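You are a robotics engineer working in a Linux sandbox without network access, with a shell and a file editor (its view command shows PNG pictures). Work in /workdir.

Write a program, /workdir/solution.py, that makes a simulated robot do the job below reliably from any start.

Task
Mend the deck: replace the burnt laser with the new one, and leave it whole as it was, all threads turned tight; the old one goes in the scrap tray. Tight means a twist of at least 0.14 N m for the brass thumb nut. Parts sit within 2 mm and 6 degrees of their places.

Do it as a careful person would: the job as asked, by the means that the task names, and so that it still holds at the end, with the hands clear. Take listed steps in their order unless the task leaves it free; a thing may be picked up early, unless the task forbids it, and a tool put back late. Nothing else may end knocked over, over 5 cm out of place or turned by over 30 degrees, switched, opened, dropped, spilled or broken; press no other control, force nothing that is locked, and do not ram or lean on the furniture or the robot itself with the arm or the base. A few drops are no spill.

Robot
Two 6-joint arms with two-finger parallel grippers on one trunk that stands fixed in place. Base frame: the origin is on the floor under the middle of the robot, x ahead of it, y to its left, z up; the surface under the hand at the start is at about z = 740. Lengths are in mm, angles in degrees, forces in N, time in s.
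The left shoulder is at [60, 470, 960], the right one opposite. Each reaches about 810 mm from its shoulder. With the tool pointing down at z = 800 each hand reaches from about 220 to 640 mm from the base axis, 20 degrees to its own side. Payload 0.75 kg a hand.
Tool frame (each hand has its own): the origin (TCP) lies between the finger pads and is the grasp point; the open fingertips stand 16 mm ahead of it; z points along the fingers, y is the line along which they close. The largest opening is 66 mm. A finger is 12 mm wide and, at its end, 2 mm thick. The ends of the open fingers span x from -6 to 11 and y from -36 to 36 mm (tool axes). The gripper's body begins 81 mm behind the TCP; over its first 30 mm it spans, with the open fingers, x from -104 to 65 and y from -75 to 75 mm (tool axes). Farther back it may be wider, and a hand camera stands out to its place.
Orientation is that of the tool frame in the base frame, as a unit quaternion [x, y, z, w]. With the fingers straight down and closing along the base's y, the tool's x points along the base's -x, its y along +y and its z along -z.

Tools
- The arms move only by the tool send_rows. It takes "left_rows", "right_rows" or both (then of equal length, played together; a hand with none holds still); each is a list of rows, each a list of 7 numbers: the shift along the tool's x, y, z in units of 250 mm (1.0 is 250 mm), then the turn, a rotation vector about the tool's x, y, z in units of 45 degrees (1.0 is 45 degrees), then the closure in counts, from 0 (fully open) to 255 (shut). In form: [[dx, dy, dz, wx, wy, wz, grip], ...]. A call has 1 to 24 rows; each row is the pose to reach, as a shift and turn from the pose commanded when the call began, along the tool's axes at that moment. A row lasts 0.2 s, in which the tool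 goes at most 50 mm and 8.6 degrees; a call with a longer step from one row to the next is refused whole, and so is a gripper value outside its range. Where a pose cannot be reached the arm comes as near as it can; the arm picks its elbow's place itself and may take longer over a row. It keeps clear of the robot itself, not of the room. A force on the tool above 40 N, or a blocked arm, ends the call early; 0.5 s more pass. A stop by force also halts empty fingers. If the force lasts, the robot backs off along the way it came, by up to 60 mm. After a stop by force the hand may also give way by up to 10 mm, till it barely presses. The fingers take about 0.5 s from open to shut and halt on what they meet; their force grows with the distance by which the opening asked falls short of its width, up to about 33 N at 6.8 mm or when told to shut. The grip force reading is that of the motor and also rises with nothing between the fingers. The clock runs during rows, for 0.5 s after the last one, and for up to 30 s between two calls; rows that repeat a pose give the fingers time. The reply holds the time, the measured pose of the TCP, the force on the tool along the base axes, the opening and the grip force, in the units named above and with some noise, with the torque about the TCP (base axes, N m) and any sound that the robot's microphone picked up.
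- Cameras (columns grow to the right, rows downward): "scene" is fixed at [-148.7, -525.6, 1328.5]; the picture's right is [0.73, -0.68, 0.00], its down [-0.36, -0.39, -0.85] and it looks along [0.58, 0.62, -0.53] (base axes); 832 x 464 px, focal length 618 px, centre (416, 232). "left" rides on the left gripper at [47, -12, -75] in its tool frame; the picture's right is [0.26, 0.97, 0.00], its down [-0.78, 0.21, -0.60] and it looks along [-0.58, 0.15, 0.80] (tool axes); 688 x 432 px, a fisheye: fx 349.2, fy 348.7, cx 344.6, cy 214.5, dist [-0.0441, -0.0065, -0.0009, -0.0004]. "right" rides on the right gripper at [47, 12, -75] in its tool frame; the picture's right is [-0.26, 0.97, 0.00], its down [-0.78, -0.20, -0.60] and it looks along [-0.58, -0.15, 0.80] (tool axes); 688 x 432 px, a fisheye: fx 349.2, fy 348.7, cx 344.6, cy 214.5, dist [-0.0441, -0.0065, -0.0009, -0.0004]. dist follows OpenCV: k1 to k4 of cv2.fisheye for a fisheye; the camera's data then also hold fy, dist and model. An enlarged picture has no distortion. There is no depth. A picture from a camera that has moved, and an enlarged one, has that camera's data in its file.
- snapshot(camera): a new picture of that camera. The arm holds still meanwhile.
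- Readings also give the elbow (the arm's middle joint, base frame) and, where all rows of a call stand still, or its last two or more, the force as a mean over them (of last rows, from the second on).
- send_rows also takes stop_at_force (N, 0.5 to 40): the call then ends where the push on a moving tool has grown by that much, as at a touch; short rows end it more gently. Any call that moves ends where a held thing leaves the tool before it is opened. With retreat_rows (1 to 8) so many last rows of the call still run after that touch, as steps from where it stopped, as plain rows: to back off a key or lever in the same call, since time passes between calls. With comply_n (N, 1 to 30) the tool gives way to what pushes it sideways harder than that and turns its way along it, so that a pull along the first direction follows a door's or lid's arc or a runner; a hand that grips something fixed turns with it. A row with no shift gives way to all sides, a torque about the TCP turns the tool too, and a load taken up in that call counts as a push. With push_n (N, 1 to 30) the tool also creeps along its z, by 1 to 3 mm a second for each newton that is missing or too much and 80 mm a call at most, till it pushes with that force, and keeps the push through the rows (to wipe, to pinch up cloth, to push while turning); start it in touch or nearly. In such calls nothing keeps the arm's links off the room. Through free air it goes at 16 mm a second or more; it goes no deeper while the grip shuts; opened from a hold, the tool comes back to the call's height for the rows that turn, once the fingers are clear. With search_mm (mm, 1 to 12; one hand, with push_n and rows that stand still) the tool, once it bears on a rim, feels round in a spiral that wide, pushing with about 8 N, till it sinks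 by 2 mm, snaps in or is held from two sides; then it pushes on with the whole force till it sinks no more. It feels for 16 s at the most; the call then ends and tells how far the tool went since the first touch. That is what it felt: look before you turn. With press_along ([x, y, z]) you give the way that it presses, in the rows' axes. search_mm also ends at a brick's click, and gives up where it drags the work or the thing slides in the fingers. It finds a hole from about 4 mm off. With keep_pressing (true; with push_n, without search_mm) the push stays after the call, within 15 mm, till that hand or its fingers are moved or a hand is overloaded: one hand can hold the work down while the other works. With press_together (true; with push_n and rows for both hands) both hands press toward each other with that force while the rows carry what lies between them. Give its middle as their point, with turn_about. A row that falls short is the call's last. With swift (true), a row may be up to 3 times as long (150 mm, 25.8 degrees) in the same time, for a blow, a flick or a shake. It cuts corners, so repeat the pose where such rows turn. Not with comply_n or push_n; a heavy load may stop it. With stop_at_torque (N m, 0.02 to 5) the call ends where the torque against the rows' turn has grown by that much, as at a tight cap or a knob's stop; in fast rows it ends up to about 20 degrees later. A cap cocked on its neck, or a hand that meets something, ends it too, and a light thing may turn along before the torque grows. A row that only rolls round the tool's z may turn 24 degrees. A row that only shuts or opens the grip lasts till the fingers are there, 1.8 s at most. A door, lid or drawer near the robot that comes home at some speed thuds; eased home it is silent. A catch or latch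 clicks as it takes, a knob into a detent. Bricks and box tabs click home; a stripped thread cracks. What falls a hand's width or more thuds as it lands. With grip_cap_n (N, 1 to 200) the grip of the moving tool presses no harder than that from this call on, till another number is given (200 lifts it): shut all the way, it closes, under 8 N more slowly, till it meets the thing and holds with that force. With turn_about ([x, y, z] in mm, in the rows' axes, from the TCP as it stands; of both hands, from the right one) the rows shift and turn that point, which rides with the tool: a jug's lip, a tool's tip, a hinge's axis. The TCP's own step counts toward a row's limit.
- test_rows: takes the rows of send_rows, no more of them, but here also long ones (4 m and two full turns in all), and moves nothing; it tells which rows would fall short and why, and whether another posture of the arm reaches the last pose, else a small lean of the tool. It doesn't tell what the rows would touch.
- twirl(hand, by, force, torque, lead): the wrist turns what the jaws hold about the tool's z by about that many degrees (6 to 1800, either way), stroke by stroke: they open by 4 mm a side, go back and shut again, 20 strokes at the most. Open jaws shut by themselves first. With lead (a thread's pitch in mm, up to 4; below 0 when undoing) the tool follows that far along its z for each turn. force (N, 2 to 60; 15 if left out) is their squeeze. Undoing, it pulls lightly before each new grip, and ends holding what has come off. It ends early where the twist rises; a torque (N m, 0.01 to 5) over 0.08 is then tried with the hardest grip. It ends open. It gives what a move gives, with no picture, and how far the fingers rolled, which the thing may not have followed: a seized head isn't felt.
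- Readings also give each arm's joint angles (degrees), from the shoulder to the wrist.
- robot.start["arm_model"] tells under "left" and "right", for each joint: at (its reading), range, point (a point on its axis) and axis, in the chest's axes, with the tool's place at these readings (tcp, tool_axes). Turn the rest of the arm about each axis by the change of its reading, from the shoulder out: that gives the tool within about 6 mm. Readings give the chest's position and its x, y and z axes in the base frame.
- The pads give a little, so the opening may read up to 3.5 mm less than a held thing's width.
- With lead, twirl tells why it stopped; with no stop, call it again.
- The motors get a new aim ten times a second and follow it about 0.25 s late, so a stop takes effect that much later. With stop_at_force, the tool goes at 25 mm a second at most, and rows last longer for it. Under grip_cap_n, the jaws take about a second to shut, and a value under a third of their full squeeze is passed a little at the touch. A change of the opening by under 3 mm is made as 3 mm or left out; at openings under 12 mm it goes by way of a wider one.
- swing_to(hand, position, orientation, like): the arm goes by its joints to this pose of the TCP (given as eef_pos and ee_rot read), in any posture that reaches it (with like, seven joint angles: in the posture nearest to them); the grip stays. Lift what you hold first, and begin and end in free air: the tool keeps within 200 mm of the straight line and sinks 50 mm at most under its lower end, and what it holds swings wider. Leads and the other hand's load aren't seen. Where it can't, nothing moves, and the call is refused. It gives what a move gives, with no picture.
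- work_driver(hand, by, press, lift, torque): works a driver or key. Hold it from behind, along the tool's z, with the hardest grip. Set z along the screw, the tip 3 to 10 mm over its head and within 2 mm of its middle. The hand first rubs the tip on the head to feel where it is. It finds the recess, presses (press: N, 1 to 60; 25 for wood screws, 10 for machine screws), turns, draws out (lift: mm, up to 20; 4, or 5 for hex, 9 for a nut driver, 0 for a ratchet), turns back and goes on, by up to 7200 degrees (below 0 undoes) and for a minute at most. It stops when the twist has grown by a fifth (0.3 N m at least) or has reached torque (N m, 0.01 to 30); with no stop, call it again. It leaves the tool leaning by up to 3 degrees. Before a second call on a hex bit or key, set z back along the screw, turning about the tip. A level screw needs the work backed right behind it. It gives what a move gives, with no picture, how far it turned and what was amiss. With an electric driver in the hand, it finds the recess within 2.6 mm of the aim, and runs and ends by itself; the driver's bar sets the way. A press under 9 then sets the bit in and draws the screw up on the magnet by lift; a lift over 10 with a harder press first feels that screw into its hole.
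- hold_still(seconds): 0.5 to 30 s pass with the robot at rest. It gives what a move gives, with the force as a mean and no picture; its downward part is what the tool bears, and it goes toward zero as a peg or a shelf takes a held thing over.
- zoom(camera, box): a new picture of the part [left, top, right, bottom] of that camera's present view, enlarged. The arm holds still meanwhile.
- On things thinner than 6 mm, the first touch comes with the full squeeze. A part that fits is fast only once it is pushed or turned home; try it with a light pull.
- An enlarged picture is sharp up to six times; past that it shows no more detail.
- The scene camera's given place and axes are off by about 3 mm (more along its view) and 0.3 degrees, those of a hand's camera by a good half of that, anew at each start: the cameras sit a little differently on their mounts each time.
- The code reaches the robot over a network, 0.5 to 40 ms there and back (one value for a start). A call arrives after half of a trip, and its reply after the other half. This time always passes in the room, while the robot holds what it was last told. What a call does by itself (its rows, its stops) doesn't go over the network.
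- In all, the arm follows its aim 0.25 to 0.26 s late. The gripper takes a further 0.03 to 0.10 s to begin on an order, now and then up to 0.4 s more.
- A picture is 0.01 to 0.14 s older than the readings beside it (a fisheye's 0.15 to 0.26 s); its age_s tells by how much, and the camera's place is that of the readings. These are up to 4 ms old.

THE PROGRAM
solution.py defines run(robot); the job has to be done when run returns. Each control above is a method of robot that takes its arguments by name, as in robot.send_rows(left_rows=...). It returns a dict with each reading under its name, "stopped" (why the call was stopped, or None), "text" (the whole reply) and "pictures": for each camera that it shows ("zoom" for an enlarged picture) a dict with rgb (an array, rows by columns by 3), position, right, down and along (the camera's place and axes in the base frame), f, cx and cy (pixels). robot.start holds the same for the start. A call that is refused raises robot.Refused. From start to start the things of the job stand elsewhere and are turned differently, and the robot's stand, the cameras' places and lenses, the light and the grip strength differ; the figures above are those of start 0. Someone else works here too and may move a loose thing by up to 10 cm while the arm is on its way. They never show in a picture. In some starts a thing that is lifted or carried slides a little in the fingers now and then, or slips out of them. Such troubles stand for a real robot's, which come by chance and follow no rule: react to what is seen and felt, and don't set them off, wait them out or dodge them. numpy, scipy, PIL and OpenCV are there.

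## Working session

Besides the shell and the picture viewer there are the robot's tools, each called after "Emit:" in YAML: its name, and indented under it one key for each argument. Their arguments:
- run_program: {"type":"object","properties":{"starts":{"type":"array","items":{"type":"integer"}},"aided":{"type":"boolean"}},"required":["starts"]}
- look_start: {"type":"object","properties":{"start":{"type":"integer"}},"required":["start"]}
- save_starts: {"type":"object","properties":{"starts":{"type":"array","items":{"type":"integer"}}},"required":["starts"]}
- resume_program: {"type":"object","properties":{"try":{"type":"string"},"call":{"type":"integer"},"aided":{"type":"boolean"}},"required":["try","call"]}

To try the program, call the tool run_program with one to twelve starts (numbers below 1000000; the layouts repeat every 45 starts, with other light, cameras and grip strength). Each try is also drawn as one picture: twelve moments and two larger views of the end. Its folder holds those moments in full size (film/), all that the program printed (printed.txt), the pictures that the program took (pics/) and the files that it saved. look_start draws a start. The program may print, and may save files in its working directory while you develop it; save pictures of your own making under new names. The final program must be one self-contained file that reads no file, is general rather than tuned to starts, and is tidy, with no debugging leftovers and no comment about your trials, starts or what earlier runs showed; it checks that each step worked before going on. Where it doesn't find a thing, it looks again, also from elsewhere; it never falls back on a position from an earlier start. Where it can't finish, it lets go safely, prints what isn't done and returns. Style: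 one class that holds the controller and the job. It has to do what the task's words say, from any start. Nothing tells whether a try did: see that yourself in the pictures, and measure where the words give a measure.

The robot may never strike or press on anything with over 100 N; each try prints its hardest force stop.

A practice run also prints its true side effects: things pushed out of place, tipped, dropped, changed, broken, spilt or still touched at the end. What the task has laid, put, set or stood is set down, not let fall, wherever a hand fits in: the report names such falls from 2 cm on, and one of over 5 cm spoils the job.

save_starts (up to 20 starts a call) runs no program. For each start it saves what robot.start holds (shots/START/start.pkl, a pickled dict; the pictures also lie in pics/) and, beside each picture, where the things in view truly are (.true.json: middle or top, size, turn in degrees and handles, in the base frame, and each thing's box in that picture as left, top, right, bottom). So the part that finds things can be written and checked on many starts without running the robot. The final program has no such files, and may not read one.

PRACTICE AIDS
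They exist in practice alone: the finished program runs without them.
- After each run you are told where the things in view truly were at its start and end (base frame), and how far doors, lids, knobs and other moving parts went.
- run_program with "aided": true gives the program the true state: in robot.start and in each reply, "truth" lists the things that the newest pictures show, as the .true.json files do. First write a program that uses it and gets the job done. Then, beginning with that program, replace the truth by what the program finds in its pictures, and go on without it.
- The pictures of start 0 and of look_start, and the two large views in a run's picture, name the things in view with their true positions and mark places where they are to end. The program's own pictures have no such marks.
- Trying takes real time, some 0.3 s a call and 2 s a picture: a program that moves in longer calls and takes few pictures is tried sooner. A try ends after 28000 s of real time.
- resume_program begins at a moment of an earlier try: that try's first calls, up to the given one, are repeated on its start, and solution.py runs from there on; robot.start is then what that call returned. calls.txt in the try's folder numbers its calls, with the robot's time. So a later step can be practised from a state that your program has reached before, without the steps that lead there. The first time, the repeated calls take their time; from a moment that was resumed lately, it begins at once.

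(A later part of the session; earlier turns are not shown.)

View /workdir/pics/m.png

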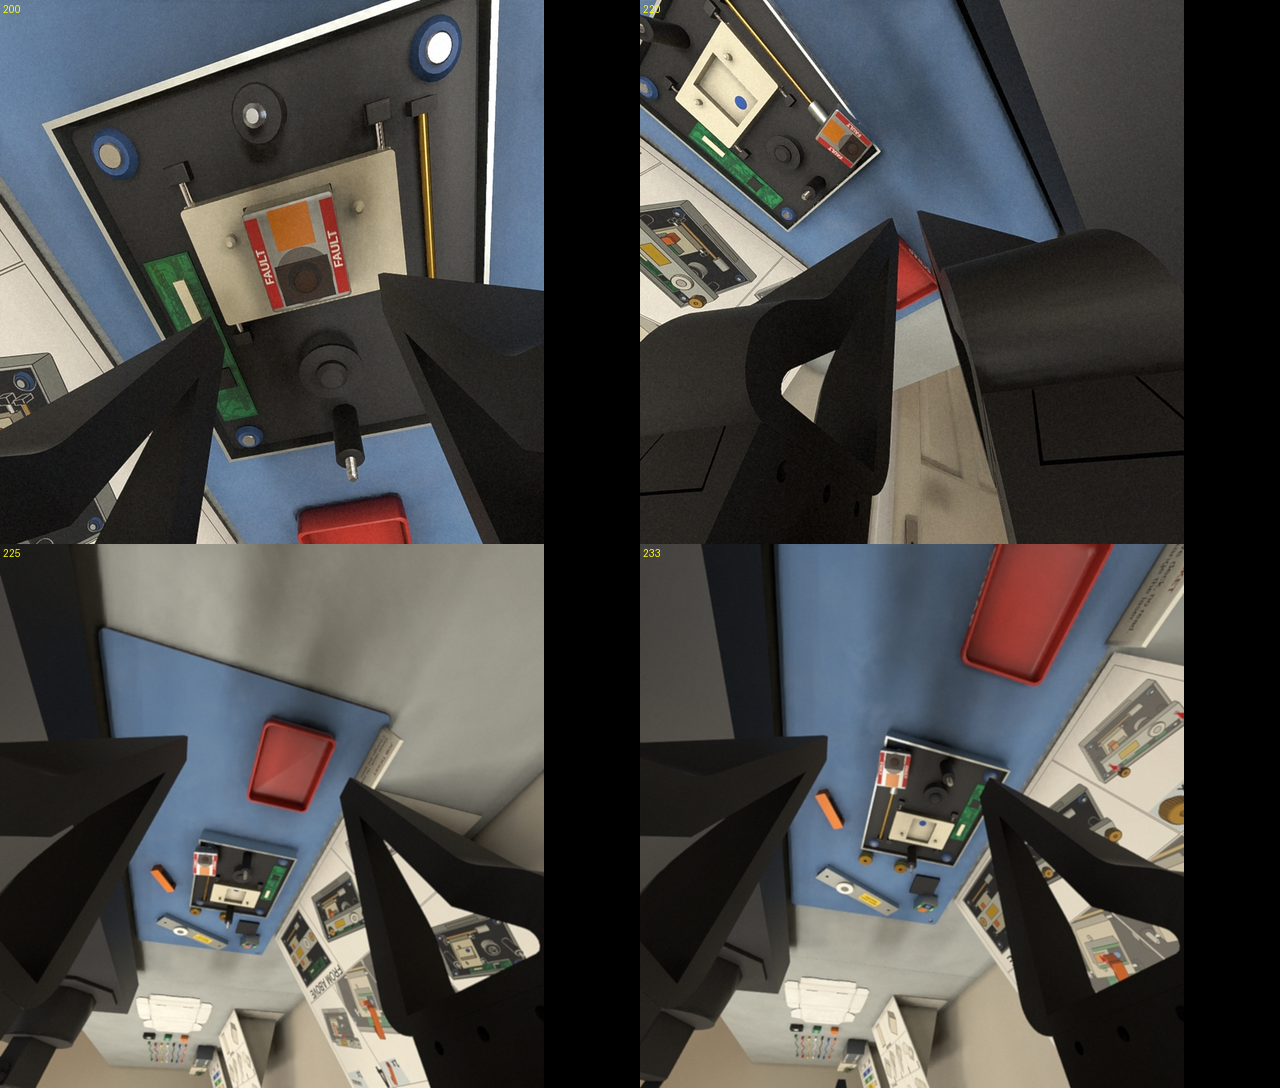

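```bash
cd /workdir && ls && wc -l dev/*.py && sed -n 1,420p dev/job.py
```

```text
cl.py
dev
ev.sh
fin.sh
m.sh
marks.py
mk.sh
mont.py
pics
runs
shots
solution.py
start0
summ.py
     7 dev/a2.py
    15 dev/a5.py
    33 dev/ba1.py
    27 dev/ba2.py
    66 dev/ba3.py
    41 dev/base.py
   569 dev/core.py
    36 dev/dbg.py
    31 dev/e10.py
    20 dev/e11.py
    22 dev/e12.py
    22 dev/e13.py
    30 dev/e14.py
    23 dev/e15.py
    12 dev/e16.py
    27 dev/e2.py
    13 dev/e3.py
    20 dev/e4.py
    14 dev/e5.py
    19 dev/e6.py
    22 dev/e7.py
    22 dev/e8.py
    32 dev/e9.py
    17 dev/ed.py
    53 dev/fit.py
  1246 dev/job.py
  1206 dev/job_v1.py
  1233 dev/job_v2.py
    24 dev/kin.py
    32 dev/lab.py
    39 dev/lab2.py
    18 dev/plot.py
    22 dev/prep1.py
     9 dev/t.py
    12 dev/t1.py
     5 dev/t2.py
    12 dev/t3.py
    23 dev/t4.py
    24 dev/t5.py
    25 dev/vis.py
    58 dev/wrap.py
  5181 total
"""Replaces the burnt laser of a drive deck. Poses are 4 x 4 matrices; lengths are in mm, angles in degrees."""
from functools import partial
from types import SimpleNamespace

import cv2
import numpy as np
from numpy.linalg import inv, norm
from scipy.linalg import block_diag
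from scipy.spatial.transform import Rotation

HANDS = ("left", "right")
SIDE = {"left": 1, "right": -1}
DOWN = np.diag([-1.0, 1.0, -1.0])
MAT = 748.0  # height of the mat's top
CELL = 3.0  # size of a cell of the mat's map
CARRY = 100.0  # height over the mat at which the TCP clears all that lies on it
REACH = 597.0  # greatest distance of the wrist from the shoulder at which the arm is worked
EASY = 565.0  # the distance up to which it works smoothly
ROLL = 168.0  # greatest angle of the last wrist joint
SAG = np.array([0, .8, -1, 0, 0, 0])  # how far the joints commonly hang off their readings
THREAD = 2170.0  # degrees by which a nut turns from the stud's tip to its seat
TWIST = 0.28  # N m beyond the wrist's friction to which the nuts are tightened
TIGHT = 0.21  # N m that are taken as proof of a tight nut

# Contrasts across an edge, as weights of the picture's features (warmth, greenness, lightness).
WARM, GREEN, LIGHT, RED = (1, 0, 0), (-.3, .95, 0), (0, 0, 1), (.7, -.7, 0)
DARK, PALE, ANY = (.5, 0, -.85), (.7, 0, .7), (0, 0, 0)
NEAR, FAR = 1, -1


# ---- geometry

def turn(axis, degrees):
    return Rotation.from_rotvec(np.asarray(axis, float) * degrees, degrees=True).as_matrix()


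def yaw(degrees):
    return turn((0, 0, 1), degrees)


def pitch(degrees):
    return turn((0, 1, 0), degrees)


def frame(position=(0, 0, 0), rotation=np.eye(3)):
    pose = np.eye(4)
    pose[:3, :3], pose[:3, 3] = rotation, position
    return pose


def apply(pose, points):
    return np.asarray(points, float) @ pose[:3, :3].T + pose[:3, 3]


def rotvec(rotation):
    return Rotation.from_matrix(rotation).as_rotvec(degrees=True)


def heading(pose):
    return np.degrees(np.arctan2(-pose[0, 1], pose[1, 1]))


def flat(pose):
    """The pose laid level on the mat."""
    return frame((*pose[:2, 3], MAT), yaw(heading(pose)))


def blend(a, b, share):
    return frame(a[:3, 3] + share * (b[:3, 3] - a[:3, 3]), a[:3, :3] @ turn(rotvec(a[:3, :3].T @ b[:3, :3]), share))


def raised(pose, height):
    return frame((0, 0, height)) @ pose


def over(pose, height):
    return raised(pose, MAT + height - pose[2, 3])


def grid(reach, step):
    xs, ys = (np.arange(-(r // step), r // step + 1) * step for r in np.broadcast_to(reach, 2))
    return np.stack(np.meshgrid(xs, ys, [0], indexing="ij"), -1)[:, :, 0]


def corners(half, top, bottom=0.0):
    return np.array([(x * half[0], y * half[1], z) for x in (-1, 1) for y in (-1, 1) for z in (bottom, top)], float)


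# ---- edge models: a row holds a place, its tangent, its outward normal, its contrast and the side it shows from

def line(a, b, outward, contrast, step, facing=0):
    a, b = np.array(a, float), np.array(b, float)
    count = max(2, int(norm(b - a) / step))
    points = a + (b - a) * ((np.arange(count) + .5) / count)[:, None]
    return np.hstack([points, np.tile(np.r_[(b - a) / norm(b - a), outward, contrast, facing], (count, 1))])


def box(x0, x1, y0, y1, z, contrast, step, cut=0.0, facing=0):
    return np.vstack([line((x0, y0 + cut, z), (x0, y1 - cut, z), (-1, 0, 0), contrast, step, facing),
                      line((x1, y0 + cut, z), (x1, y1 - cut, z), (1, 0, 0), contrast, step, facing),
                      line((x0 + cut, y0, z), (x1 - cut, y0, z), (0, -1, 0), contrast, step, facing),
                      line((x0 + cut, y1, z), (x1 - cut, y1, z), (0, 1, 0), contrast, step, facing)])


def ring(x, y, z, radius, contrast, count=24, facing=0):
    angle = np.arange(count) * 2 * np.pi / count
    outward = np.c_[np.cos(angle), np.sin(angle), 0 * angle]
    tangent = np.c_[-outward[:, 1], outward[:, 0], 0 * angle]
    return np.hstack([outward * radius + [x, y, z], tangent, outward, np.tile(np.r_[contrast, facing], (count, 1))])


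def less(contrast):
    return tuple(-c for c in contrast)


def finger_edges(opening):
    edges = []
    for side in (-1, 1):
        y = side * (opening / 2 - .14)
        near, far, outer = np.array([[8.47, y, 14.67], [-1.28, y, 14.67], [8.47, y + side * 2.41, 14.67]])
        back, flank = np.array([-.35, side * .1, -1]), np.array([.2, side * .43, -1])
        edges += [line(near, far, (0, -side, 0), DARK, .6), line(far + back, far + 16 * back, (0, -side, 0), DARK, .8),
                  line(outer + flank, outer + 12 * flank, (1, 0, 1), DARK, .6)]
    return np.vstack(edges)


def laser_edges(stripes, step):
    edges = [box(11, 15.5, -17, 17, 17, stripes, step, .5), box(-15.5, -11, -17, 17, 17, stripes, step, .5),
             box(-7, 7, -18, -4, 17, WARM, step, .5), box(-10, 10, 1, 17, 17, less(LIGHT), step, .5)]
    lens = ring(0, 9, 17.3, 4.5, (-.9, 0, .4), int(max(8, 24 / step)))
    return np.vstack(edges + [lens] * (stripes == GREEN))


def clip_edges(step):
    spans = ((-27, -19, 0, NEAR), (-14, 14, 10.7, NEAR), (19, 27, 0, NEAR), (-27, 27, 13, FAR))
    sides = [line((x0, y, z), (x1, y, z), (0, np.sign(y), 0), WARM, step, facing)
             for y in (-7, 7) for x0, x1, z, facing in spans]
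    ends = [line((x, -5.5, z), (x, 5.5, z), (np.sign(x), 0, 0), WARM, step / 3, facing)
            for x in (-29, 29) for z, facing in ((0, NEAR), (13, FAR))]
    return np.vstack(sides + ends)


def bridge_edges(step):
    return np.vstack([box(-10, 10, -44, -4, 11, WARM, step), ring(0, 32, 16.5, 7, less(LIGHT), int(36 / step)),
                      box(-17, 17, -82, 82, 11, PALE, 2 * step, 2, FAR)])


def tray_edges(step):
    return np.vstack([box(-40, 40, -50, 50, z, RED, step, 7, facing) for z, facing in ((0, NEAR), (22, FAR))])


def part(name, edges, rough, step, half, top, doubt, grip=None, seat=(0, 0, 0), entry=7, side=90, round=False):
    """A thing of the job, in its own frame: the origin lies in the middle of its underside.

    edges and rough: its fine and coarse models; step: the pace of a search for it; doubt: how far a fit may shift
    and turn it; grip: the TCP's place on it; seat: its place in the deck; entry: the height at which it enters
    there; side: the turn of the tool that grips it.
    """
    return SimpleNamespace(**locals(), pose=None, seated=True, turned=THREAD)


def nut(name, y):
    edges = np.vstack([ring(0, 0, 13.4, 10.4, PALE, 72, FAR), ring(0, 0, 14, 2.85, ANY, 30),
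                       ring(0, 0, 14, 9.8, ANY, 48, NEAR), ring(0, 0, 13.4, 10.4, ANY, 48, NEAR)])
    return part(name, edges, ring(0, 0, 13.4, 10.4, WARM), 1.5, (11, 11), 14, (3, 3, 3, .5, .5, .01),
                (1, 0, 20), (0, y, 53), 9, -90 * np.sign(y), True)


def laser(name, stripes):
    return part(name, laser_edges(stripes, 1), laser_edges(stripes, 4), 1.8, (16, 19), 17, (4, 4, 4, 5, 5, 5),
                (2.5, 1, 25.5), (0, -26, 20))


DECK_HALF = (73, 86)
FEET = [(56 * a, 72 * b) for a in (-1, 1) for b in (-1, 1)]
OUTLINE = np.vstack([box(-73, 73, -86, 86, 22, WARM, 8)] + [ring(x, y, 19, 8, less(WARM), 6) for x, y in FEET])
CHASSIS = np.vstack([box(-73, 73, -86, 86, 22, PALE, 3), box(-71, 71, -84, 84, 22, less(LIGHT), 3)]
                    + [ring(x, y, 21.2, 4, PALE) for x, y in FEET])
DECK = np.vstack([CHASSIS, box(-39, 39, -50, -2, 27, LIGHT, 1.5, 2, FAR)])
HOUSING = np.array([(x, y, -81) for x in (-104, 65) for y in (-75, 75)], float)
BENCH = frame((450, -20, MAT))
CELLS = apply(BENCH, grid((258, 480), CELL))


# ---- pictures

def shown(model, pose):
    """The edges of a model that show to a camera; pose: of the model in the camera's frame."""
    towards = inv(pose)[:3, 3] - model[:, :3]
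    return model[model[:, 12] * (towards * model[:, 6:9]).sum(1) >= 0]


def features(rgb, blur):
    red, green, blue = cv2.split(cv2.GaussianBlur(rgb.astype(np.float32), (0, 0), blur))
    level = (red + green + blue) / 3 + 25
    return cv2.merge([(red - blue) / level, (1.4 * green - .7 * (red + blue)) / level, .8 * np.log(level)])


def sample(image, pixels):
    rows = pixels.reshape(-1, pixels.shape[-2], 2).astype(np.float32)
    parts = [cv2.remap(image, rows[k:k + 30000], None, cv2.INTER_LINEAR, borderMode=cv2.BORDER_REPLICATE)
             for k in range(0, len(rows), 30000)]
    return np.concatenate(parts).reshape(pixels.shape[:-1] + image.shape[2:])


def prepare(picture, pose=None):
    if pose is None:
        pose = frame(picture["position"], np.array([picture["right"], picture["down"], picture["along"]]).T)
    hidden = np.pad(np.zeros(np.array(picture["rgb"].shape[:2]) - 6, np.uint8), 3, constant_values=1)
    return dict(picture, pose=pose, smooth=features(picture["rgb"], .8), hidden=hidden)


def project(view, points):
    centre = np.array([view["cx"] - .5, view["cy"] - .5], points.dtype)
    return points[..., :2] / np.maximum(points[..., 2:], 1) * float(view["f"]) + centre


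def without(view, hulls):
    """The view with these convex bodies, given in the base frame, masked out."""
    hidden = view["hidden"].copy()
    for hull in hulls:
        pixels = project(view, apply(inv(view["pose"]), hull))
        cv2.fillConvexPoly(hidden, cv2.convexHull(np.clip(pixels, -3e4, 3e4).astype(np.int32)), 1)
    return dict(view, hidden=hidden)


def warmth(view, points):
    """The warmth of colour at these points of the base frame, and whether they show."""
    local = apply(inv(view["pose"]), points)
    pixels = project(view, local)
    return sample(view["smooth"], pixels)[..., 0], (sample(view["hidden"], pixels) == 0) & (local[..., 2] > 20)


def match_edges(view, model, pose, spread):
    """For each edge point, the picture's best edge within about spread pixels across it."""
    points = apply(pose, model[:, :3])
    pixels = project(view, points)
    along = project(view, points + .1 * model[:, 3:6] @ pose[:3, :3].T) - pixels
    outward = project(view, points + .1 * model[:, 6:9] @ pose[:3, :3].T) - pixels
    normal = np.c_[-along[:, 1], along[:, 0]] / (norm(along, axis=1, keepdims=True) + 1e-9)
    normal *= np.sign((outward * normal).sum(1))[:, None]
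    seen = (points[:, 2] > 20) & (sample(view["hidden"], pixels) == 0)
    reach = int(2.5 * spread + 3)
    steps = np.arange(-reach, reach + 1.0)
    profile = sample(view["smooth"], pixels[:, None] + steps[:, None] * normal[:, None])
    fall, contrast = (profile[:, :-2] - profile[:, 2:]) / 2, model[:, None, 9:12]
    fall = np.where(contrast.any(2), (fall * contrast).sum(2), .7 * norm(fall, axis=2))
    before, peak, after = fall[:, :-2], fall[:, 1:-1], fall[:, 2:]
    strength = np.where((peak >= before) & (peak > after) & (peak > .012), peak, 0)
    shift = steps[2:-2] + np.clip(.5 * (before - after) / np.minimum(before - 2 * peak + after, -1e-6), -.5, .5)
    quality = strength / (strength + .04) * np.exp(-.5 * (shift / spread) ** 2)
    best = np.arange(len(model)), quality.argmax(1)
    return points, normal, shift[best], quality[best] * seen, seen


def fit(view, model, guess, slack, doubt):
    """Refines a model's pose in the base frame and scores it.

    slack: how many pixels it may be off; doubt: the spread of its shift and turn, in its own axes.
    """
    pose = inv(view["pose"]) @ guess
    centre, model = model[:, :3].mean(0), shown(model, pose)
    stiffness = np.diag(1 / np.r_[doubt[:3], np.radians(doubt[3:])] ** 2)
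    total = np.zeros(6)
    for spread in [*np.geomspace(slack, 1.2, 2 + int(2.5 * np.log(slack))), 1.2]:
        points, normal, shift, quality, _ = match_edges(view, model, pose, spread)
        depth = np.maximum(points[:, 2:], 1)
        pull = np.c_[normal, -(normal * points[:, :2]).sum(1, keepdims=True) / depth] * view["f"] / depth @ pose[:3, :3]
        slope = np.hstack([pull, np.cross(model[:, :3] - centre, pull)])
        change = np.zeros(6)
        for _ in range(3):
            weight = quality / (1 + ((shift - slope @ change) / (.5 * spread)) ** 2) / 8
            change = np.linalg.solve(slope.T @ (slope * weight[:, None]) + stiffness,
                                     slope.T @ (weight * shift) - stiffness @ total)
        total += change
        rotation = Rotation.from_rotvec(change[3:]).as_matrix()
        pose = pose @ frame(change[:3] + centre - rotation @ centre, rotation)
    *_, quality, seen = match_edges(view, model, pose, 1.5)
    return view["pose"] @ pose, quality.sum() / max(seen.sum(), .3 * len(model))


def search(view, model, guess, shifts, swing, step, count=4):
    """The likeliest poses of a model among these shifts of guess, turned by up to swing in its own plane."""
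    pose, shifts = inv(view["pose"]) @ guess, shifts.reshape(-1, 3)
    scale = view["f"] / np.median(norm(apply(pose, shifts), axis=1))
    image = features(view["rgb"], max(.8, .35 * step * scale))
    clear = (1 - view["hidden"]).astype(np.float32)
    moved = (shifts @ pose[:3, :3].T).astype(np.float32)[:, None]
    pace = np.degrees(step / norm(model[:, :2], axis=1).max())
    angles = np.arange(-(swing // pace), swing // pace + 1) * pace
    scores = []
    for angle in angles:
        turned = pose @ frame(rotation=yaw(angle))
        edges = shown(model, pose @ frame(shifts.mean(0), yaw(angle)))
        inner, outer = (project(view, moved + apply(turned, edges[:, :3] + side * edges[:, 6:9]).astype(np.float32))
                        for side in (-.8 * step, .8 * step))
        contrast = ((sample(image, inner) - sample(image, outer)) * edges[:, 9:12].astype(np.float32)).sum(2)
        seen = sample(clear, inner) * sample(clear, outer)
        scores.append((np.clip(contrast / .3, -1, 1) * seen).sum(1) / (seen.sum(1) + .25 * len(edges)))
    scores, found = np.array(scores), []
    for _ in range(count):
        a, s = np.unravel_index(scores.argmax(), scores.shape)
        if scores[a, s] > 0:
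            found.append(guess @ frame(shifts[s], yaw(angles[a])))
        scores[np.ix_(np.abs(angles - angles[a]) < 2.5 * pace, norm(shifts - shifts[s], axis=1) < 2.5 * step)] = 0
    return found


def best_fit(view, model, guesses, step, doubt):
    """The best of the fits from these guesses, each off by up to about step, with its score."""
    fits = [fit(view, model, guess, max(3.0, .7 * step * view["f"] / norm((guess - view["pose"])[:3, 3])), doubt)
            for guess in guesses]
    return max(fits, key=lambda result: result[1], default=(None, 0.0))


# ---- the mat's map

def cover(cells, outline, value):
    """Sets the cells within the convex hull of these points."""
    index = (outline[:, 1::-1] - CELLS[0, 0, 1::-1]) / CELL
    cv2.fillConvexPoly(cells, cv2.convexHull(np.round(index).astype(np.int32)), value)


def footprint(thing, rotation):
    """The cells that a part and the open fingers round it cover, as a kernel."""
    local = grid(max(thing.half) + 20, CELL) @ rotation
    x, y = np.abs(local[..., 0]), np.abs(local[..., 1])
    return ((x <= thing.half[0]) & (y <= thing.half[1]) | (x <= thing.half[0] + 12) & (y <= 9)).astype(np.uint8)


class Repair:
    """The arms' controller and the job. A step that goes wrong raises RuntimeError and is taken up again."""

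    def __init__(self, robot):
        self.robot, self.state, self.rested = robot, robot.start, True
        self.shoulder = {hand: np.array([60, 470 * SIDE[hand], 960.0]) for hand in HANDS}
        self.mount = {hand: self.camera_mount(hand) for hand in HANDS}
        self.mount_score = {hand: 0.0 for hand in HANDS}
        self.aim = {hand: None for hand in HANDS}
        self.grip = {hand: 0.0 for hand in HANDS}
        self.slack = {hand: np.array([[-.05, .3, -.1, -.25, -.35, -.2], [.15, 2.7, .7, .25, .3, .2]]) for hand in HANDS}
        # The joints' true angles less their readings: at the last sighting of the deck, and on the whole.
        self.offset = {hand: SAG.copy() for hand in HANDS}
        self.bias = np.array([SAG, SAG])
        self.doubt = np.diag(np.r_[6, 6, .5, [1.5, 1.5, 2, 3, 3, 2.5] * 2] ** 2)
        self.sighted, self.parked = set(), set()
        self.held = {hand: None for hand in HANDS}
        self.hold = {hand: None for hand in HANDS}
        self.deck, self.home, self.lost_deck = None, None, False
        self.bare = np.zeros(CELLS.shape[:2], np.uint8)
        self.blue, self.leaflet = None, None
        self.nuts = [nut("right nut", -70), nut("left nut", 70)]
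        self.bridge = part("bridge", bridge_edges(1.5), bridge_edges(4), 2.5, (17, 82), 16.5, (4, 4, 4, 3, 3, 3),
                           (2.5, 2, 18), (0, 0, 42), 12)
        self.clip = part("clip", clip_edges(1), clip_edges(4), 2, (29, 7), 13, (3, 3, 3, 1.5, 1.5, 4),
                         (2.5, 0, 19), (0, -36, 27))
        self.burnt, self.new = laser("burnt laser", RED), laser("new laser", GREEN)
        self.tray = part("scrap tray", tray_edges(2), tray_edges(6), 4, (40, 50), 22, (8, 8, 2, .3, .3, 8))
        self.new.seated = self.tray.seated = False
        self.things = [*self.nuts, self.bridge, self.clip, self.burnt, self.new, self.tray]

    # ---- kinematics

    @staticmethod
    def camera_mount(hand):
        side = SIDE[hand]
        axes = [[.2577 * side, .9662, 0], [-.7755, .2068 * side, -.5965], [-.5768, .1526 * side, .8025]]
        return frame((47.1, -12.5 * side, -75.9), Rotation.from_matrix(np.transpose(axes)).as_matrix())

    def forward(self, hand, q):
        rotation = yaw(q[0])
        point = self.shoulder[hand] + rotation @ pitch(q[1]) @ [60, 0, 300]
        rotation = rotation @ pitch(q[1] + q[2])
        point = point + 300 * rotation[:, 2]
        rotation = rotation @ yaw(q[3]) @ pitch(q[4]) @ yaw(q[5])
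        return frame(point + 199.7 * rotation[:, 2], rotation)

    def wrist(self, hand, pose):
        return pose[:3, 3] - 199.7 * pose[:3, 2] - self.shoulder[hand]

    def inverse(self, hand, pose):
        upper, fore, crank = np.hypot(300, 60), 300.0, np.arctan2(60, 300)
        x, y, z = self.wrist(hand, pose)
        bend = np.arccos(np.clip((x * x + y * y + z * z - upper ** 2 - fore ** 2) / (2 * upper * fore), -1, 1))
        lift = np.arctan2(np.hypot(x, y), z) - np.arctan2(fore * np.sin(bend), upper + fore * np.cos(bend))
        q = np.degrees([np.arctan2(y, x), lift - crank, bend + crank])
        rest = (yaw(q[0]) @ pitch(q[1] + q[2])).T @ pose[:3, :3]
        return np.r_[q, np.degrees([np.arctan2(rest[1, 2], rest[0, 2]), np.arccos(rest[2, 2]),
                                    np.arctan2(rest[2, 1], -rest[2, 0])])]

    def reading(self, hand):
        return frame(self.state[hand + "_eef_pos"], Rotation.from_quat(self.state[hand + "_ee_rot"]).as_matrix())

    def joints(self, hand):
        return self.inverse(hand, self.reading(hand))

    def tool(self, hand):
        """Where the tool truly is."""
        return self.forward(hand, self.joints(hand) + self.offset[hand])

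    def width(self, hand):
        return self.state[hand + "_gripper_width"]

    def play(self, hand, q):
        """How far each joint rests from its aim after turning up (first row) and down (second row)."""
        play = self.slack[hand].copy()
        play[:, 1] += (norm(self.wrist(hand, self.forward(hand, q))[:2]) - 500) * np.array([.0015, .0042])
        return play

    def jacobian(self, hand, q, point):
        pose = self.forward(hand, q)
        moved = [self.forward(hand, q + nudge) for nudge in np.eye(6) * .01]
        return np.transpose([np.r_[apply(m, point) - apply(pose, point), rotvec(m[:3, :3] @ pose[:3, :3].T)]
                             for m in moved]) / .01

    def miss(self, hand, goal, point=(0, 0, 10)):
        tool = self.tool(hand)
        return np.r_[apply(goal, point) - apply(tool, point), rotvec(goal[:3, :3] @ tool[:3, :3].T)]

    def radius(self, hand, points):
```

```bash
cd /workdir && sed -n 420,830p dev/job.py
```

```text
    def radius(self, hand, points):
        return norm(points[..., :2] - self.shoulder[hand][:2], axis=-1)

    def nearest(self, pose):
        return min(HANDS, key=lambda hand: self.radius(hand, pose[:3, 3]))

    def leaflet_gap(self, points):
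        """How far these points keep from the leaflet, which leans back from behind the mat."""
        return np.min(self.leaflet + .5 * (points[:, 2] - MAT) - points[:, 0])

    def feasible(self, hand, pose):
        return (norm(self.wrist(hand, pose)) < REACH and self.leaflet_gap(apply(pose, HOUSING)) > 3
                and abs(self.inverse(hand, pose)[5]) < ROLL - 3)

    def leaned(self, hand, pose, easy=REACH):
        """The pose tipped as far as the reach and the leaflet ask, best about the line of closing; and a cost."""
        x, y = (pose[:2, 3] - self.shoulder[hand][:2]) / self.radius(hand, pose[:3, 3])
        choices = [(None, np.inf)]
        for weight, axis in ((1, pose[:3, 1]), (3, (y, -x, 0))):
            for lean in range(-24, 25, 2):
                tipped = frame(apply(pose, (0, 0, 10)), turn(axis, lean) @ pose[:3, :3]) @ frame((0, 0, -10 - abs(lean) / 12))
                if self.feasible(hand, tipped):
                    choices.append((tipped, weight * abs(lean) + .7 * max(norm(self.wrist(hand, tipped)) - easy, 0)))
        return min(choices, key=lambda choice: choice[1])

    # ---- motion

    def call(self, name, **arguments):
        self.state = getattr(self.robot, name)(**arguments)
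        self.rested = name == "hold_still"
        if self.state["stopped"]:
            self.aim = dict.fromkeys(HANDS)
        for hand, thing in self.held.items():
            if thing is not None and (self.width(hand) < 2 * thing.half[0] - 6):
                self.lose(hand)
        if self.state["stopped"] and "stop_at_torque" not in arguments:
            raise RuntimeError(self.state["stopped"])

    def rest(self):
        if not self.rested:
            self.call("hold_still", seconds=.5)

    def aimed(self, hand):
        """The joints' present aim; where a stop has left it unknown, it is set anew to where the arm is."""
        if self.aim[hand] is None:
            q = self.joints(hand)
            q -= self.play(hand, q).mean(0)
            q[2] = max(q[2], 17)
            pose = self.forward(hand, q)
            self.call("swing_to", hand=hand, position=pose[:3, 3].tolist(), like=self.state[hand + "_joint angles"],
                      orientation=Rotation.from_matrix(pose[:3, :3]).as_quat().tolist())
            self.aim[hand] = q
        return self.aim[hand]

    def rows(self, hand, steps, aim, opening=None, **options):
        """Plays steps of shift and turn that lead to this aim, then sets the jaws."""
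        rows = [[*np.divide(step[:3], 250), *np.divide(step[3:], 45), self.grip[hand]] for step in steps]
        if opening is not None:
            self.grip[hand] = 255 * float(np.clip(1 - opening / 66, 0, 1))
            rows.append((rows[-1][:6] if rows else [0] * 6) + [self.grip[hand]])
        self.aim[hand] = None
        self.parked.discard(hand)
        self.call("send_rows", **{hand + "_rows": np.array(rows).tolist()}, **options)
        if not self.state["stopped"]:
            self.aim[hand] = aim

    def between(self, hand, first, last):
        """Aims that lead from first to last by steps short enough for a row."""
        for count in range(int(abs(last - first).max() / 20) + 1, 200):
            aims = np.linspace(first, last, count + 1)
            poses = [self.forward(hand, q) for q in aims]
            steps = [inv(a) @ b for a, b in zip(poses, poses[1:])]
            if all(norm(step[:3, 3]) < 44 and norm(rotvec(step[:3, :3])) < 8 for step in steps):
                break
        return list(aims[1:])

    def send(self, hand, aims, opening=None):
        """Takes the joints through these aims."""
        path = [self.aimed(hand)]
        for q in aims:
            path += self.between(hand, path[-1], np.r_[q[:2], max(q[2], 15), q[3:]])
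        for first in range(1, len(path), 23):
            origin, batch = inv(self.forward(hand, path[first - 1])), path[first:first + 23]
            steps = [origin @ self.forward(hand, q) for q in batch]
            self.rows(hand, [np.r_[step[:3, 3], rotvec(step[:3, :3])] for step in steps], batch[-1],
                      opening if first + 23 >= len(path) else None)

    def roll(self, hand, angle, pace=23.9, **options):
        """Turns the last wrist joint alone to this angle."""
        aim = self.aimed(hand)
        change = angle - aim[5]
        count = min(int(abs(change) / pace) + 1, 24)
        steps = [(0, 0, 0, 0, 0, change * k / count) for k in range(1, count + 1)]
        self.rows(hand, steps, np.r_[aim[:5], angle], **options)

    def lead(self, hand, wanted, change, least):
        """The aim that brings each joint to its wanted angle despite its friction."""
        low, high = self.play(hand, wanted)
        idle = np.clip(wanted - self.aimed(hand), low + .3 * (high - low), high - .3 * (high - low))
        return wanted - np.where(change > least, low, np.where(change < -least, high, idle))

    def glide(self, hand, goal, step=25.0, ease=False):
        """Moves in a straight line; ease takes the strain off the shoulder at the end, lest it creep on."""
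        self.aimed(hand)
        first, last = self.joints(hand), self.inverse(hand, goal) - self.offset[hand]
        last[5] = np.clip(last[5], -ROLL - 3, ROLL + 3)
        start, end = (self.forward(hand, np.r_[q[:5], 0]) for q in (first, last))
        count = int(max(norm(end[:3, 3] - start[:3, 3]) / step, norm((last - first)[3:]) / 7.5)) + 1
        aims, before = [], first
        for share in np.arange(1, count + 1) / count:
            q = self.inverse(hand, blend(start, end, share))
            q[5] = first[5] + share * (last[5] - first[5])
            aims.append(self.lead(hand, q, q - before, .15 / count))
            before = q
        if ease:
            aims += [aims[-1], np.r_[aims[-1][0], last[1] - self.play(hand, last)[:, 1].mean(), aims[-1][2:]]]
        self.send(hand, aims)

    def settle(self, hand, goal, across, height, angle, point=(0, 0, 10), tries=8):
        """Corrects the pose to these tolerances, sparing the joints that move in jerks, and learns their play."""
        scale = 1 / np.array([across, across, height, angle, angle, angle])
        extra = np.zeros(6)
        for _ in range(tries):
            miss = self.miss(hand, goal, point) * scale
            if max(norm(miss[:2]), abs(miss[2]), norm(miss[3:])) <= 1:
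                break
            q = self.joints(hand)
            slope = self.jacobian(hand, q + self.offset[hand], point) * scale[:, None]
            choices = []
            for pattern in range(16):
                free = np.array([1, 1] + [pattern >> k & 1 for k in range(4)], bool)
                change, used = np.zeros(6), slope[:, free]
                change[free] = np.linalg.solve(used.T @ used + .02 * np.eye(free.sum()), used.T @ miss)
                jerks = np.where(free, np.maximum(.38 - np.abs(change), .12), 0) * [0, 0, 1, 1, 1, 1]
                choices.append((norm(miss - slope @ change) ** 2 + norm(slope * jerks) ** 2, change))
            change = min(choices, key=lambda choice: choice[0])[1]
            moving = np.abs(change) > [.02, .04, .01, .01, .01, .01]
            way = np.sign(change) * moving
            extra = np.where(extra * way > 0, extra, 0)
            aim = self.lead(hand, q + change * moving, way, .5) + extra - way * [0, .12, 0, 0, 0, 0]
            self.send(hand, [aim])
            moved = self.joints(hand) - q
            stuck = moving & (moved * way < .4 * np.abs(change))
            extra = np.where(stuck, extra + way * [.06, .2, .12, .12, .12, .1], 0)
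            for j in np.flatnonzero(moving & ~stuck & (np.abs(moved) > .08)):
                edge = int(way[j] < 0), j
                self.slack[hand][edge] += (.4 if j < 2 else .15) * (q[j] + moved[j] - aim[j] - self.play(hand, q)[edge])
        self.trace("settle", _, self.miss(hand, goal, point))

    def jaws(self, hand, opening, press=None):
        """Sets the jaws with the arm at ease, or with the shoulder aimed press degrees lower than it can hold."""
        q = self.joints(hand)
        aim = self.lead(hand, q, np.zeros(6), 1)
        if press is not None:
            aim[1] = q[1] - self.play(hand, q)[0, 1] + press
        self.send(hand, [aim], opening)

    def rise(self, hand, height=CARRY):
        tool = self.tool(hand)
        if tool[2, 3] < MAT + height - 8:
            self.glide(hand, over(tool, height), 15)

    def park(self, hand):
        if hand not in self.parked:
            self.rise(hand)
            self.glide(hand, frame((330, 400 * SIDE[hand], MAT + 240), DOWN), 40)
            self.parked.add(hand)

    def travel(self, hand, goal, height=CARRY):
        """Takes the hand over the goal, clear of the other hand, of the leaflet and of all that lies on the mat."""
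        self.park(HANDS[1 - HANDS.index(hand)])
        if self.leaflet is not None:
            ends = np.array([over(pose, height)[:3, 3] for pose in (goal, self.tool(hand))])
            height += min(max(0, -2 * self.leaflet_gap(ends + [135, 0, 81])), 70)
        self.rise(hand, min(height, CARRY + 70))
        self.glide(hand, over(goal, height), 35)

    def vantage(self, hand, pose, height):
        """A pose within reach from which the hand's camera looks down on a place."""
        away = pose[:2, 3] - self.shoulder[hand][:2]
        limit = np.sqrt((REACH - 25) ** 2 - (height - 12) ** 2)
        spot = self.shoulder[hand][:2] + away * min(1, limit / norm(away))
        return frame((*spot, MAT + height), yaw(np.degrees(np.arctan2(away[1], away[0]))) @ DOWN)

    # ---- seeing

    def zoom(self, hand, points=None, margin=10):
        """An enlarged picture of these points of the base frame, or the widest one; the fingers are masked."""
        self.rest()
        tool, low, high = self.tool(hand), np.array([100, 0]), np.array([590, 432])
        if points is not None:
            lens, local = self.robot.start["pictures"][hand], apply(inv(tool @ self.mount[hand]), points)
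            radius = np.maximum(norm(local[:, :2], axis=1), 1e-6)
            angle = np.minimum(np.arctan2(radius, local[:, 2]), .85)
            angle = angle * (1 + sum(k * angle ** (2 * i + 2) for i, k in enumerate(lens["dist"])))
            pixels = local[:, :2] * (angle / radius)[:, None] * [lens["f"], lens["fy"]] + [lens["cx"], lens["cy"]]
            low = np.clip(pixels.min(0) - margin, low, high - 90)
            high = np.clip(pixels.max(0) + margin, low + 80, high)
        reply = self.robot.zoom(camera=hand, box=[int(v) for v in (*low, *high)])
        view = prepare(reply["pictures"]["zoom"], tool @ self.mount[hand])
        finger = np.array([(9.5, -.7, 15.5), (-2.3, -.7, 15.5), (9.5, 3, 15.5), (20, -.7, -40), (-22, -.7, -40),
                           (20, 28, -40), (-22, 28, -40), (22, -.7, -68), (-22, -.7, -68), (22, 34, -68)])
        finger[:, 1] += self.width(hand) / 2
        return dict(without(view, [apply(tool, finger * [1, side, 1]) for side in (-1, 1)]), whole=view["hidden"])

    def calibrate(self, hand):
        """Finds where the camera sits from the fingertips in its picture."""
        if self.mount_score[hand] < .72:
            self.rest()
            tool, edges = self.tool(hand), finger_edges(self.width(hand))
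            view = self.zoom(hand, apply(tool, edges[:, :3]), 14)
            pose, score = fit(dict(view, hidden=view["whole"]), edges, tool, 25, (4, 4, 4, .01, .01, .01))
            self.trace("calibrate", hand, score, (inv(pose) @ view["pose"] - self.mount[hand])[:3, 3])
            if score > max(self.mount_score[hand], .55):
                self.mount[hand], self.mount_score[hand] = inv(pose) @ view["pose"], score

    def holder(self, thing):
        return next((hand for hand in HANDS if self.held[hand] is thing), None)

    def seat(self, thing):
        return self.deck @ frame(thing.seat)

    def place(self, thing):
        hand = self.holder(thing)
        if hand is not None:
            return self.tool(hand) @ self.hold[hand]
        return self.seat(thing) if thing.seated else thing.pose

    def hulls(self, things, margin=1):
        return [apply(self.place(thing), corners(np.add(thing.half, margin), thing.top))
                for thing in things if self.place(thing) is not None]

    def learn(self, hand, seen):
        """Shares a sighting (the tool in the deck's frame) between the deck's place and the joints' offsets."""
        def changed(step):
            """Step: the deck's shift and turn, the change of both arms' bias, and this arm's passing offsets."""
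            deck = frame((*step[:2], 0)) @ self.deck @ frame(rotation=yaw(step[2]))
            return deck, (self.bias + step[3:15].reshape(2, 6))[HANDS.index(hand)] + step[15:]

        def error(step):
            deck, offset = changed(step)
            gap = inv(deck @ seen) @ self.forward(hand, q + offset)
            return np.r_[gap[:3, 3], rotvec(gap[:3, :3])]

        q, implied = self.joints(hand), self.tool(hand) @ inv(seen)
        moved = inv(self.deck) @ implied
        if hand in self.sighted and (norm(moved[:2, 3]) > 14 or abs(heading(moved)) > 4):
            self.relocate(implied)
        doubt = block_diag(self.doubt + np.diag(np.r_[.4, .4, .15, np.full(12, .02)] ** 2),
                           np.diag(np.square([.1, .25, .45, .35, .35, .35])))
        step = np.zeros(21)
        for _ in range(3):
            rest = error(step)
            slope = np.transpose([error(step + nudge) - rest for nudge in np.eye(21) * .01]) / .01
            gain = doubt @ slope.T @ inv(slope @ doubt @ slope.T)
            step = gain @ (slope @ step - rest)
        self.doubt = (doubt - gain @ slope @ doubt)[:15, :15]
        self.deck, self.offset[hand] = changed(step)
        self.bias += step[3:15].reshape(2, 6)
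        self.sighted.add(hand)

    def relocate(self, pose, doubt=(4, 4, 1.5)):
        self.deck = flat(pose)
        self.doubt[:3], self.doubt[:, :3] = 0, 0
        self.doubt[:3, :3] = np.diag(np.square(doubt))

    def see_deck(self, hand):
        """Fits the deck in a picture and learns from it where the hand truly is."""
        self.rest()
        looks = [(8, 3, 4, (5, 5, 5, 1, 1, 2), .45)] * (hand in self.sighted) + [(115, 30, 5, (10, 10, 10, 4, 4, 4), .5)]
        for reach, swing, step, doubt, least in looks:
            view = self.zoom(hand, apply(self.deck, corners(DECK_HALF, 22, 22)), 8 + reach / 2)
            view = without(view, self.hulls([thing for thing in self.things if thing is self.held[hand]
                                             or thing is self.bridge and thing.seated]))
            guesses = search(view, OUTLINE, self.deck, grid(reach, step), swing, step) + [self.deck]
            pose, score = best_fit(view, DECK, guesses, step + 3, doubt)
            self.trace("deck", hand, reach, score, (inv(self.deck) @ pose)[:3, 3], rotvec((inv(self.deck) @ pose)[:3, :3]))
            if score > least:
                self.learn(hand, inv(pose) @ self.tool(hand))
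                return
        self.lost_deck = True
        raise RuntimeError("the deck is not where it was")

    def see(self, hand, thing, reach=8, swing=8, guess=None):
        """Looks for a thing near where it should be; gives its pose or None."""
        self.rest()
        guess = self.place(thing) if guess is None else guess
        view = self.zoom(hand, apply(guess, corners(np.add(thing.half, reach), thing.top)), 8)
        if thing is self.held[hand]:
            view["hidden"] = view["whole"]
        elif self.held[hand] is not None:
            view = without(view, self.hulls([self.held[hand]]))
        guesses = search(view, thing.rough, guess, grid(reach, thing.step), swing * (not thing.round), thing.step)
        pose, score = best_fit(view, thing.edges, guesses + [guess], thing.step, thing.doubt)
        self.trace("see", thing.name, score, (inv(guess) @ pose)[:3, 3], rotvec((inv(guess) @ pose)[:3, :3]))
        if score < (.33 if thing.round else .45):
            return None
        thing.pose = pose
        if thing is self.held[hand]:
            self.hold[hand] = inv(self.tool(hand)) @ pose
        return pose

    def overview(self, hand):
        """A wide picture, with the known things masked; notes where the mat is bare."""
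        view = without(self.zoom(hand), self.hulls(self.things, 3) + [apply(self.deck, corners(np.add(DECK_HALF, 3), 32))])
        warm, shows = warmth(view, CELLS)
        shows &= norm(CELLS - view["pose"][:3, 3], axis=2) < 2.2 * (view["pose"][2, 3] - MAT)
        if shows.sum() > 1000:
            self.blue = min(np.percentile(warm[shows], 8) + .15, -.12)
            self.bare[shows] = warm[shows] < self.blue
        return view

    def scan(self, view, thing):
        """Searches a wide picture for a thing that lies anywhere on the mat."""
        mat = np.zeros_like(self.bare)
        cover(mat, CELLS[cv2.erode(self.bare, np.ones((5, 5))) > 0], 1)
        shifts = grid((258, 480), thing.step)
        points = apply(BENCH, shifts)
        warm, shows = warmth(view, points + [0, 0, thing.top])
        on_mat = sample(cv2.dilate(mat, np.ones((7, 7))), (points[..., 1::-1] - CELLS[0, 0, 1::-1]) / CELL) > 0
        shifts = shifts[shows & on_mat & (warm > self.blue)]
        if len(shifts) == 0:
            return None
        guesses = search(view, thing.rough, BENCH, shifts, 180 * (not thing.round), thing.step, 8)
        pose, score = best_fit(view, thing.edges, guesses, thing.step, thing.doubt)
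        self.trace("scan", thing.name, len(shifts), score, pose[:3, 3] if score else 0, heading(pose) if score else 0)
        return pose if score > .5 else None

    def find_deck(self):
        """Finds the deck with the scene camera or, failing that, with the hands' cameras."""
        def views():
            if self.deck is None:
                yield prepare(self.robot.start["pictures"]["scene"]), (6, 6, .01, .01, .01, 4), (6, 6, .5)
            for hand in HANDS:
                self.park(hand)
            yield prepare(self.robot.snapshot(camera="scene")["pictures"]["scene"]), (6, 6, .01, .01, .01, 4), (6, 6, .5)
            for hand in HANDS:
                for x, y in ((350, 120), (380, 10)):
                    self.travel(hand, frame((x, y * SIDE[hand], 0), yaw(-50 * SIDE[hand]) @ DOWN), 210)
                    yield self.zoom(hand), (10, 10, 10, 4, 4, 4), (15, 15, 3)

        for view, doubt, spread in views():
            guesses = search(view, OUTLINE, BENCH, grid((200, 260), 6), 45, 6)
            pose, score = best_fit(view, CHASSIS, guesses, 8, doubt)
            self.trace("find deck", score, pose[:3, 3], heading(pose))
            if score > .47:
                self.relocate(pose, spread)
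                self.lost_deck = False
                return
        raise RuntimeError("the deck is not to be seen")

    def lookouts(self):
        """Poses from which, taken together, the hands see all of the mat."""
        for x, y, side in ((-20, 280, 90), (-60, 120, 90), (-110, 200, 0), (20, 170, 180)):
            for hand in HANDS:
                pose = frame(self.deck[:3, 3] + [x, y * SIDE[hand], 0])
                yield hand, frame(self.vantage(hand, pose, 200)[:3, 3], yaw(-side * SIDE[hand]) @ DOWN)

    def find(self, thing):
        """Looks for a thing that is not where it was: from where the hands are, then from elsewhere."""
        thing.pose, thing.seated = None, False
        here = [(hand, self.vantage(hand, self.tool(hand), 200)) for hand in HANDS if hand not in self.parked]
        for hand, pose in here + list(self.lookouts()):
            self.travel(hand, pose, 200)
            thing.pose = self.scan(self.overview(hand), thing)
            if thing.pose is not None:
                return
        raise RuntimeError(f"the {thing.name} is not to be seen")

    # ---- handling

    def lose(self, hand):
        thing = self.held[hand]
        self.held[hand], thing.pose = None, None
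        raise RuntimeError(f"the {thing.name} slipped from the {hand} hand")

    def grasp(self, thing, flip=0):
        """The tool's pose in the frame of a part that it grips."""
        along, y, z = thing.grip
        return frame((0, y, z), yaw(thing.side + flip) @ DOWN) @ frame((-along, 0, 0))

    def choose_grasp(self, thing, wanted):
        """The hand and the grasp with which to take a part; the wanted hand's usual grasp if it can be had."""
        choices, place, exact = [], self.place(thing), thing is not self.burnt
        for hand in HANDS:
            for flip in (0, 180):
                pose, cost = self.leaned(hand, place @ self.grasp(thing, flip), REACH if exact else EASY)
                if pose is not None and self.held[hand] is None:
                    choices.append((cost + (3 if exact else 38) * (hand != wanted) + flip / 90, hand, inv(place) @ pose))
        if not choices:
            raise RuntimeError(f"the {thing.name} is out of reach")
        return min(choices, key=lambda choice: choice[0])[1:]

    def sight(self, hand, thing, reach):
        """Makes sure of a thing's place from where the hand is."""
        if thing.seated:
            self.see_deck(hand)
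        elif self.see(hand, thing, reach, 1.5 * reach) is None:
            thing.pose = None
            raise RuntimeError(f"the {thing.name} is not where it was")

    def straddle(self, hand, thing, grasp):
        """Brings the open fingers down round a part."""
        self.grip[hand] = 255 * max(0, 1 - (2 * thing.half[0] + 11) / 66)
        self.travel(hand, self.place(thing) @ grasp)
        self.sight(hand, thing, 14)
        self.glide(hand, raised(self.place(thing) @ grasp, thing.top - thing.grip[2] + 22), 12)
        self.sight(hand, thing, 8)
        goal = self.place(thing) @ grasp
        self.glide(hand, raised(goal, 1), 5, ease=True)
        self.settle(hand, goal, 1.1, 1.5, 1.3, tries=6)
```

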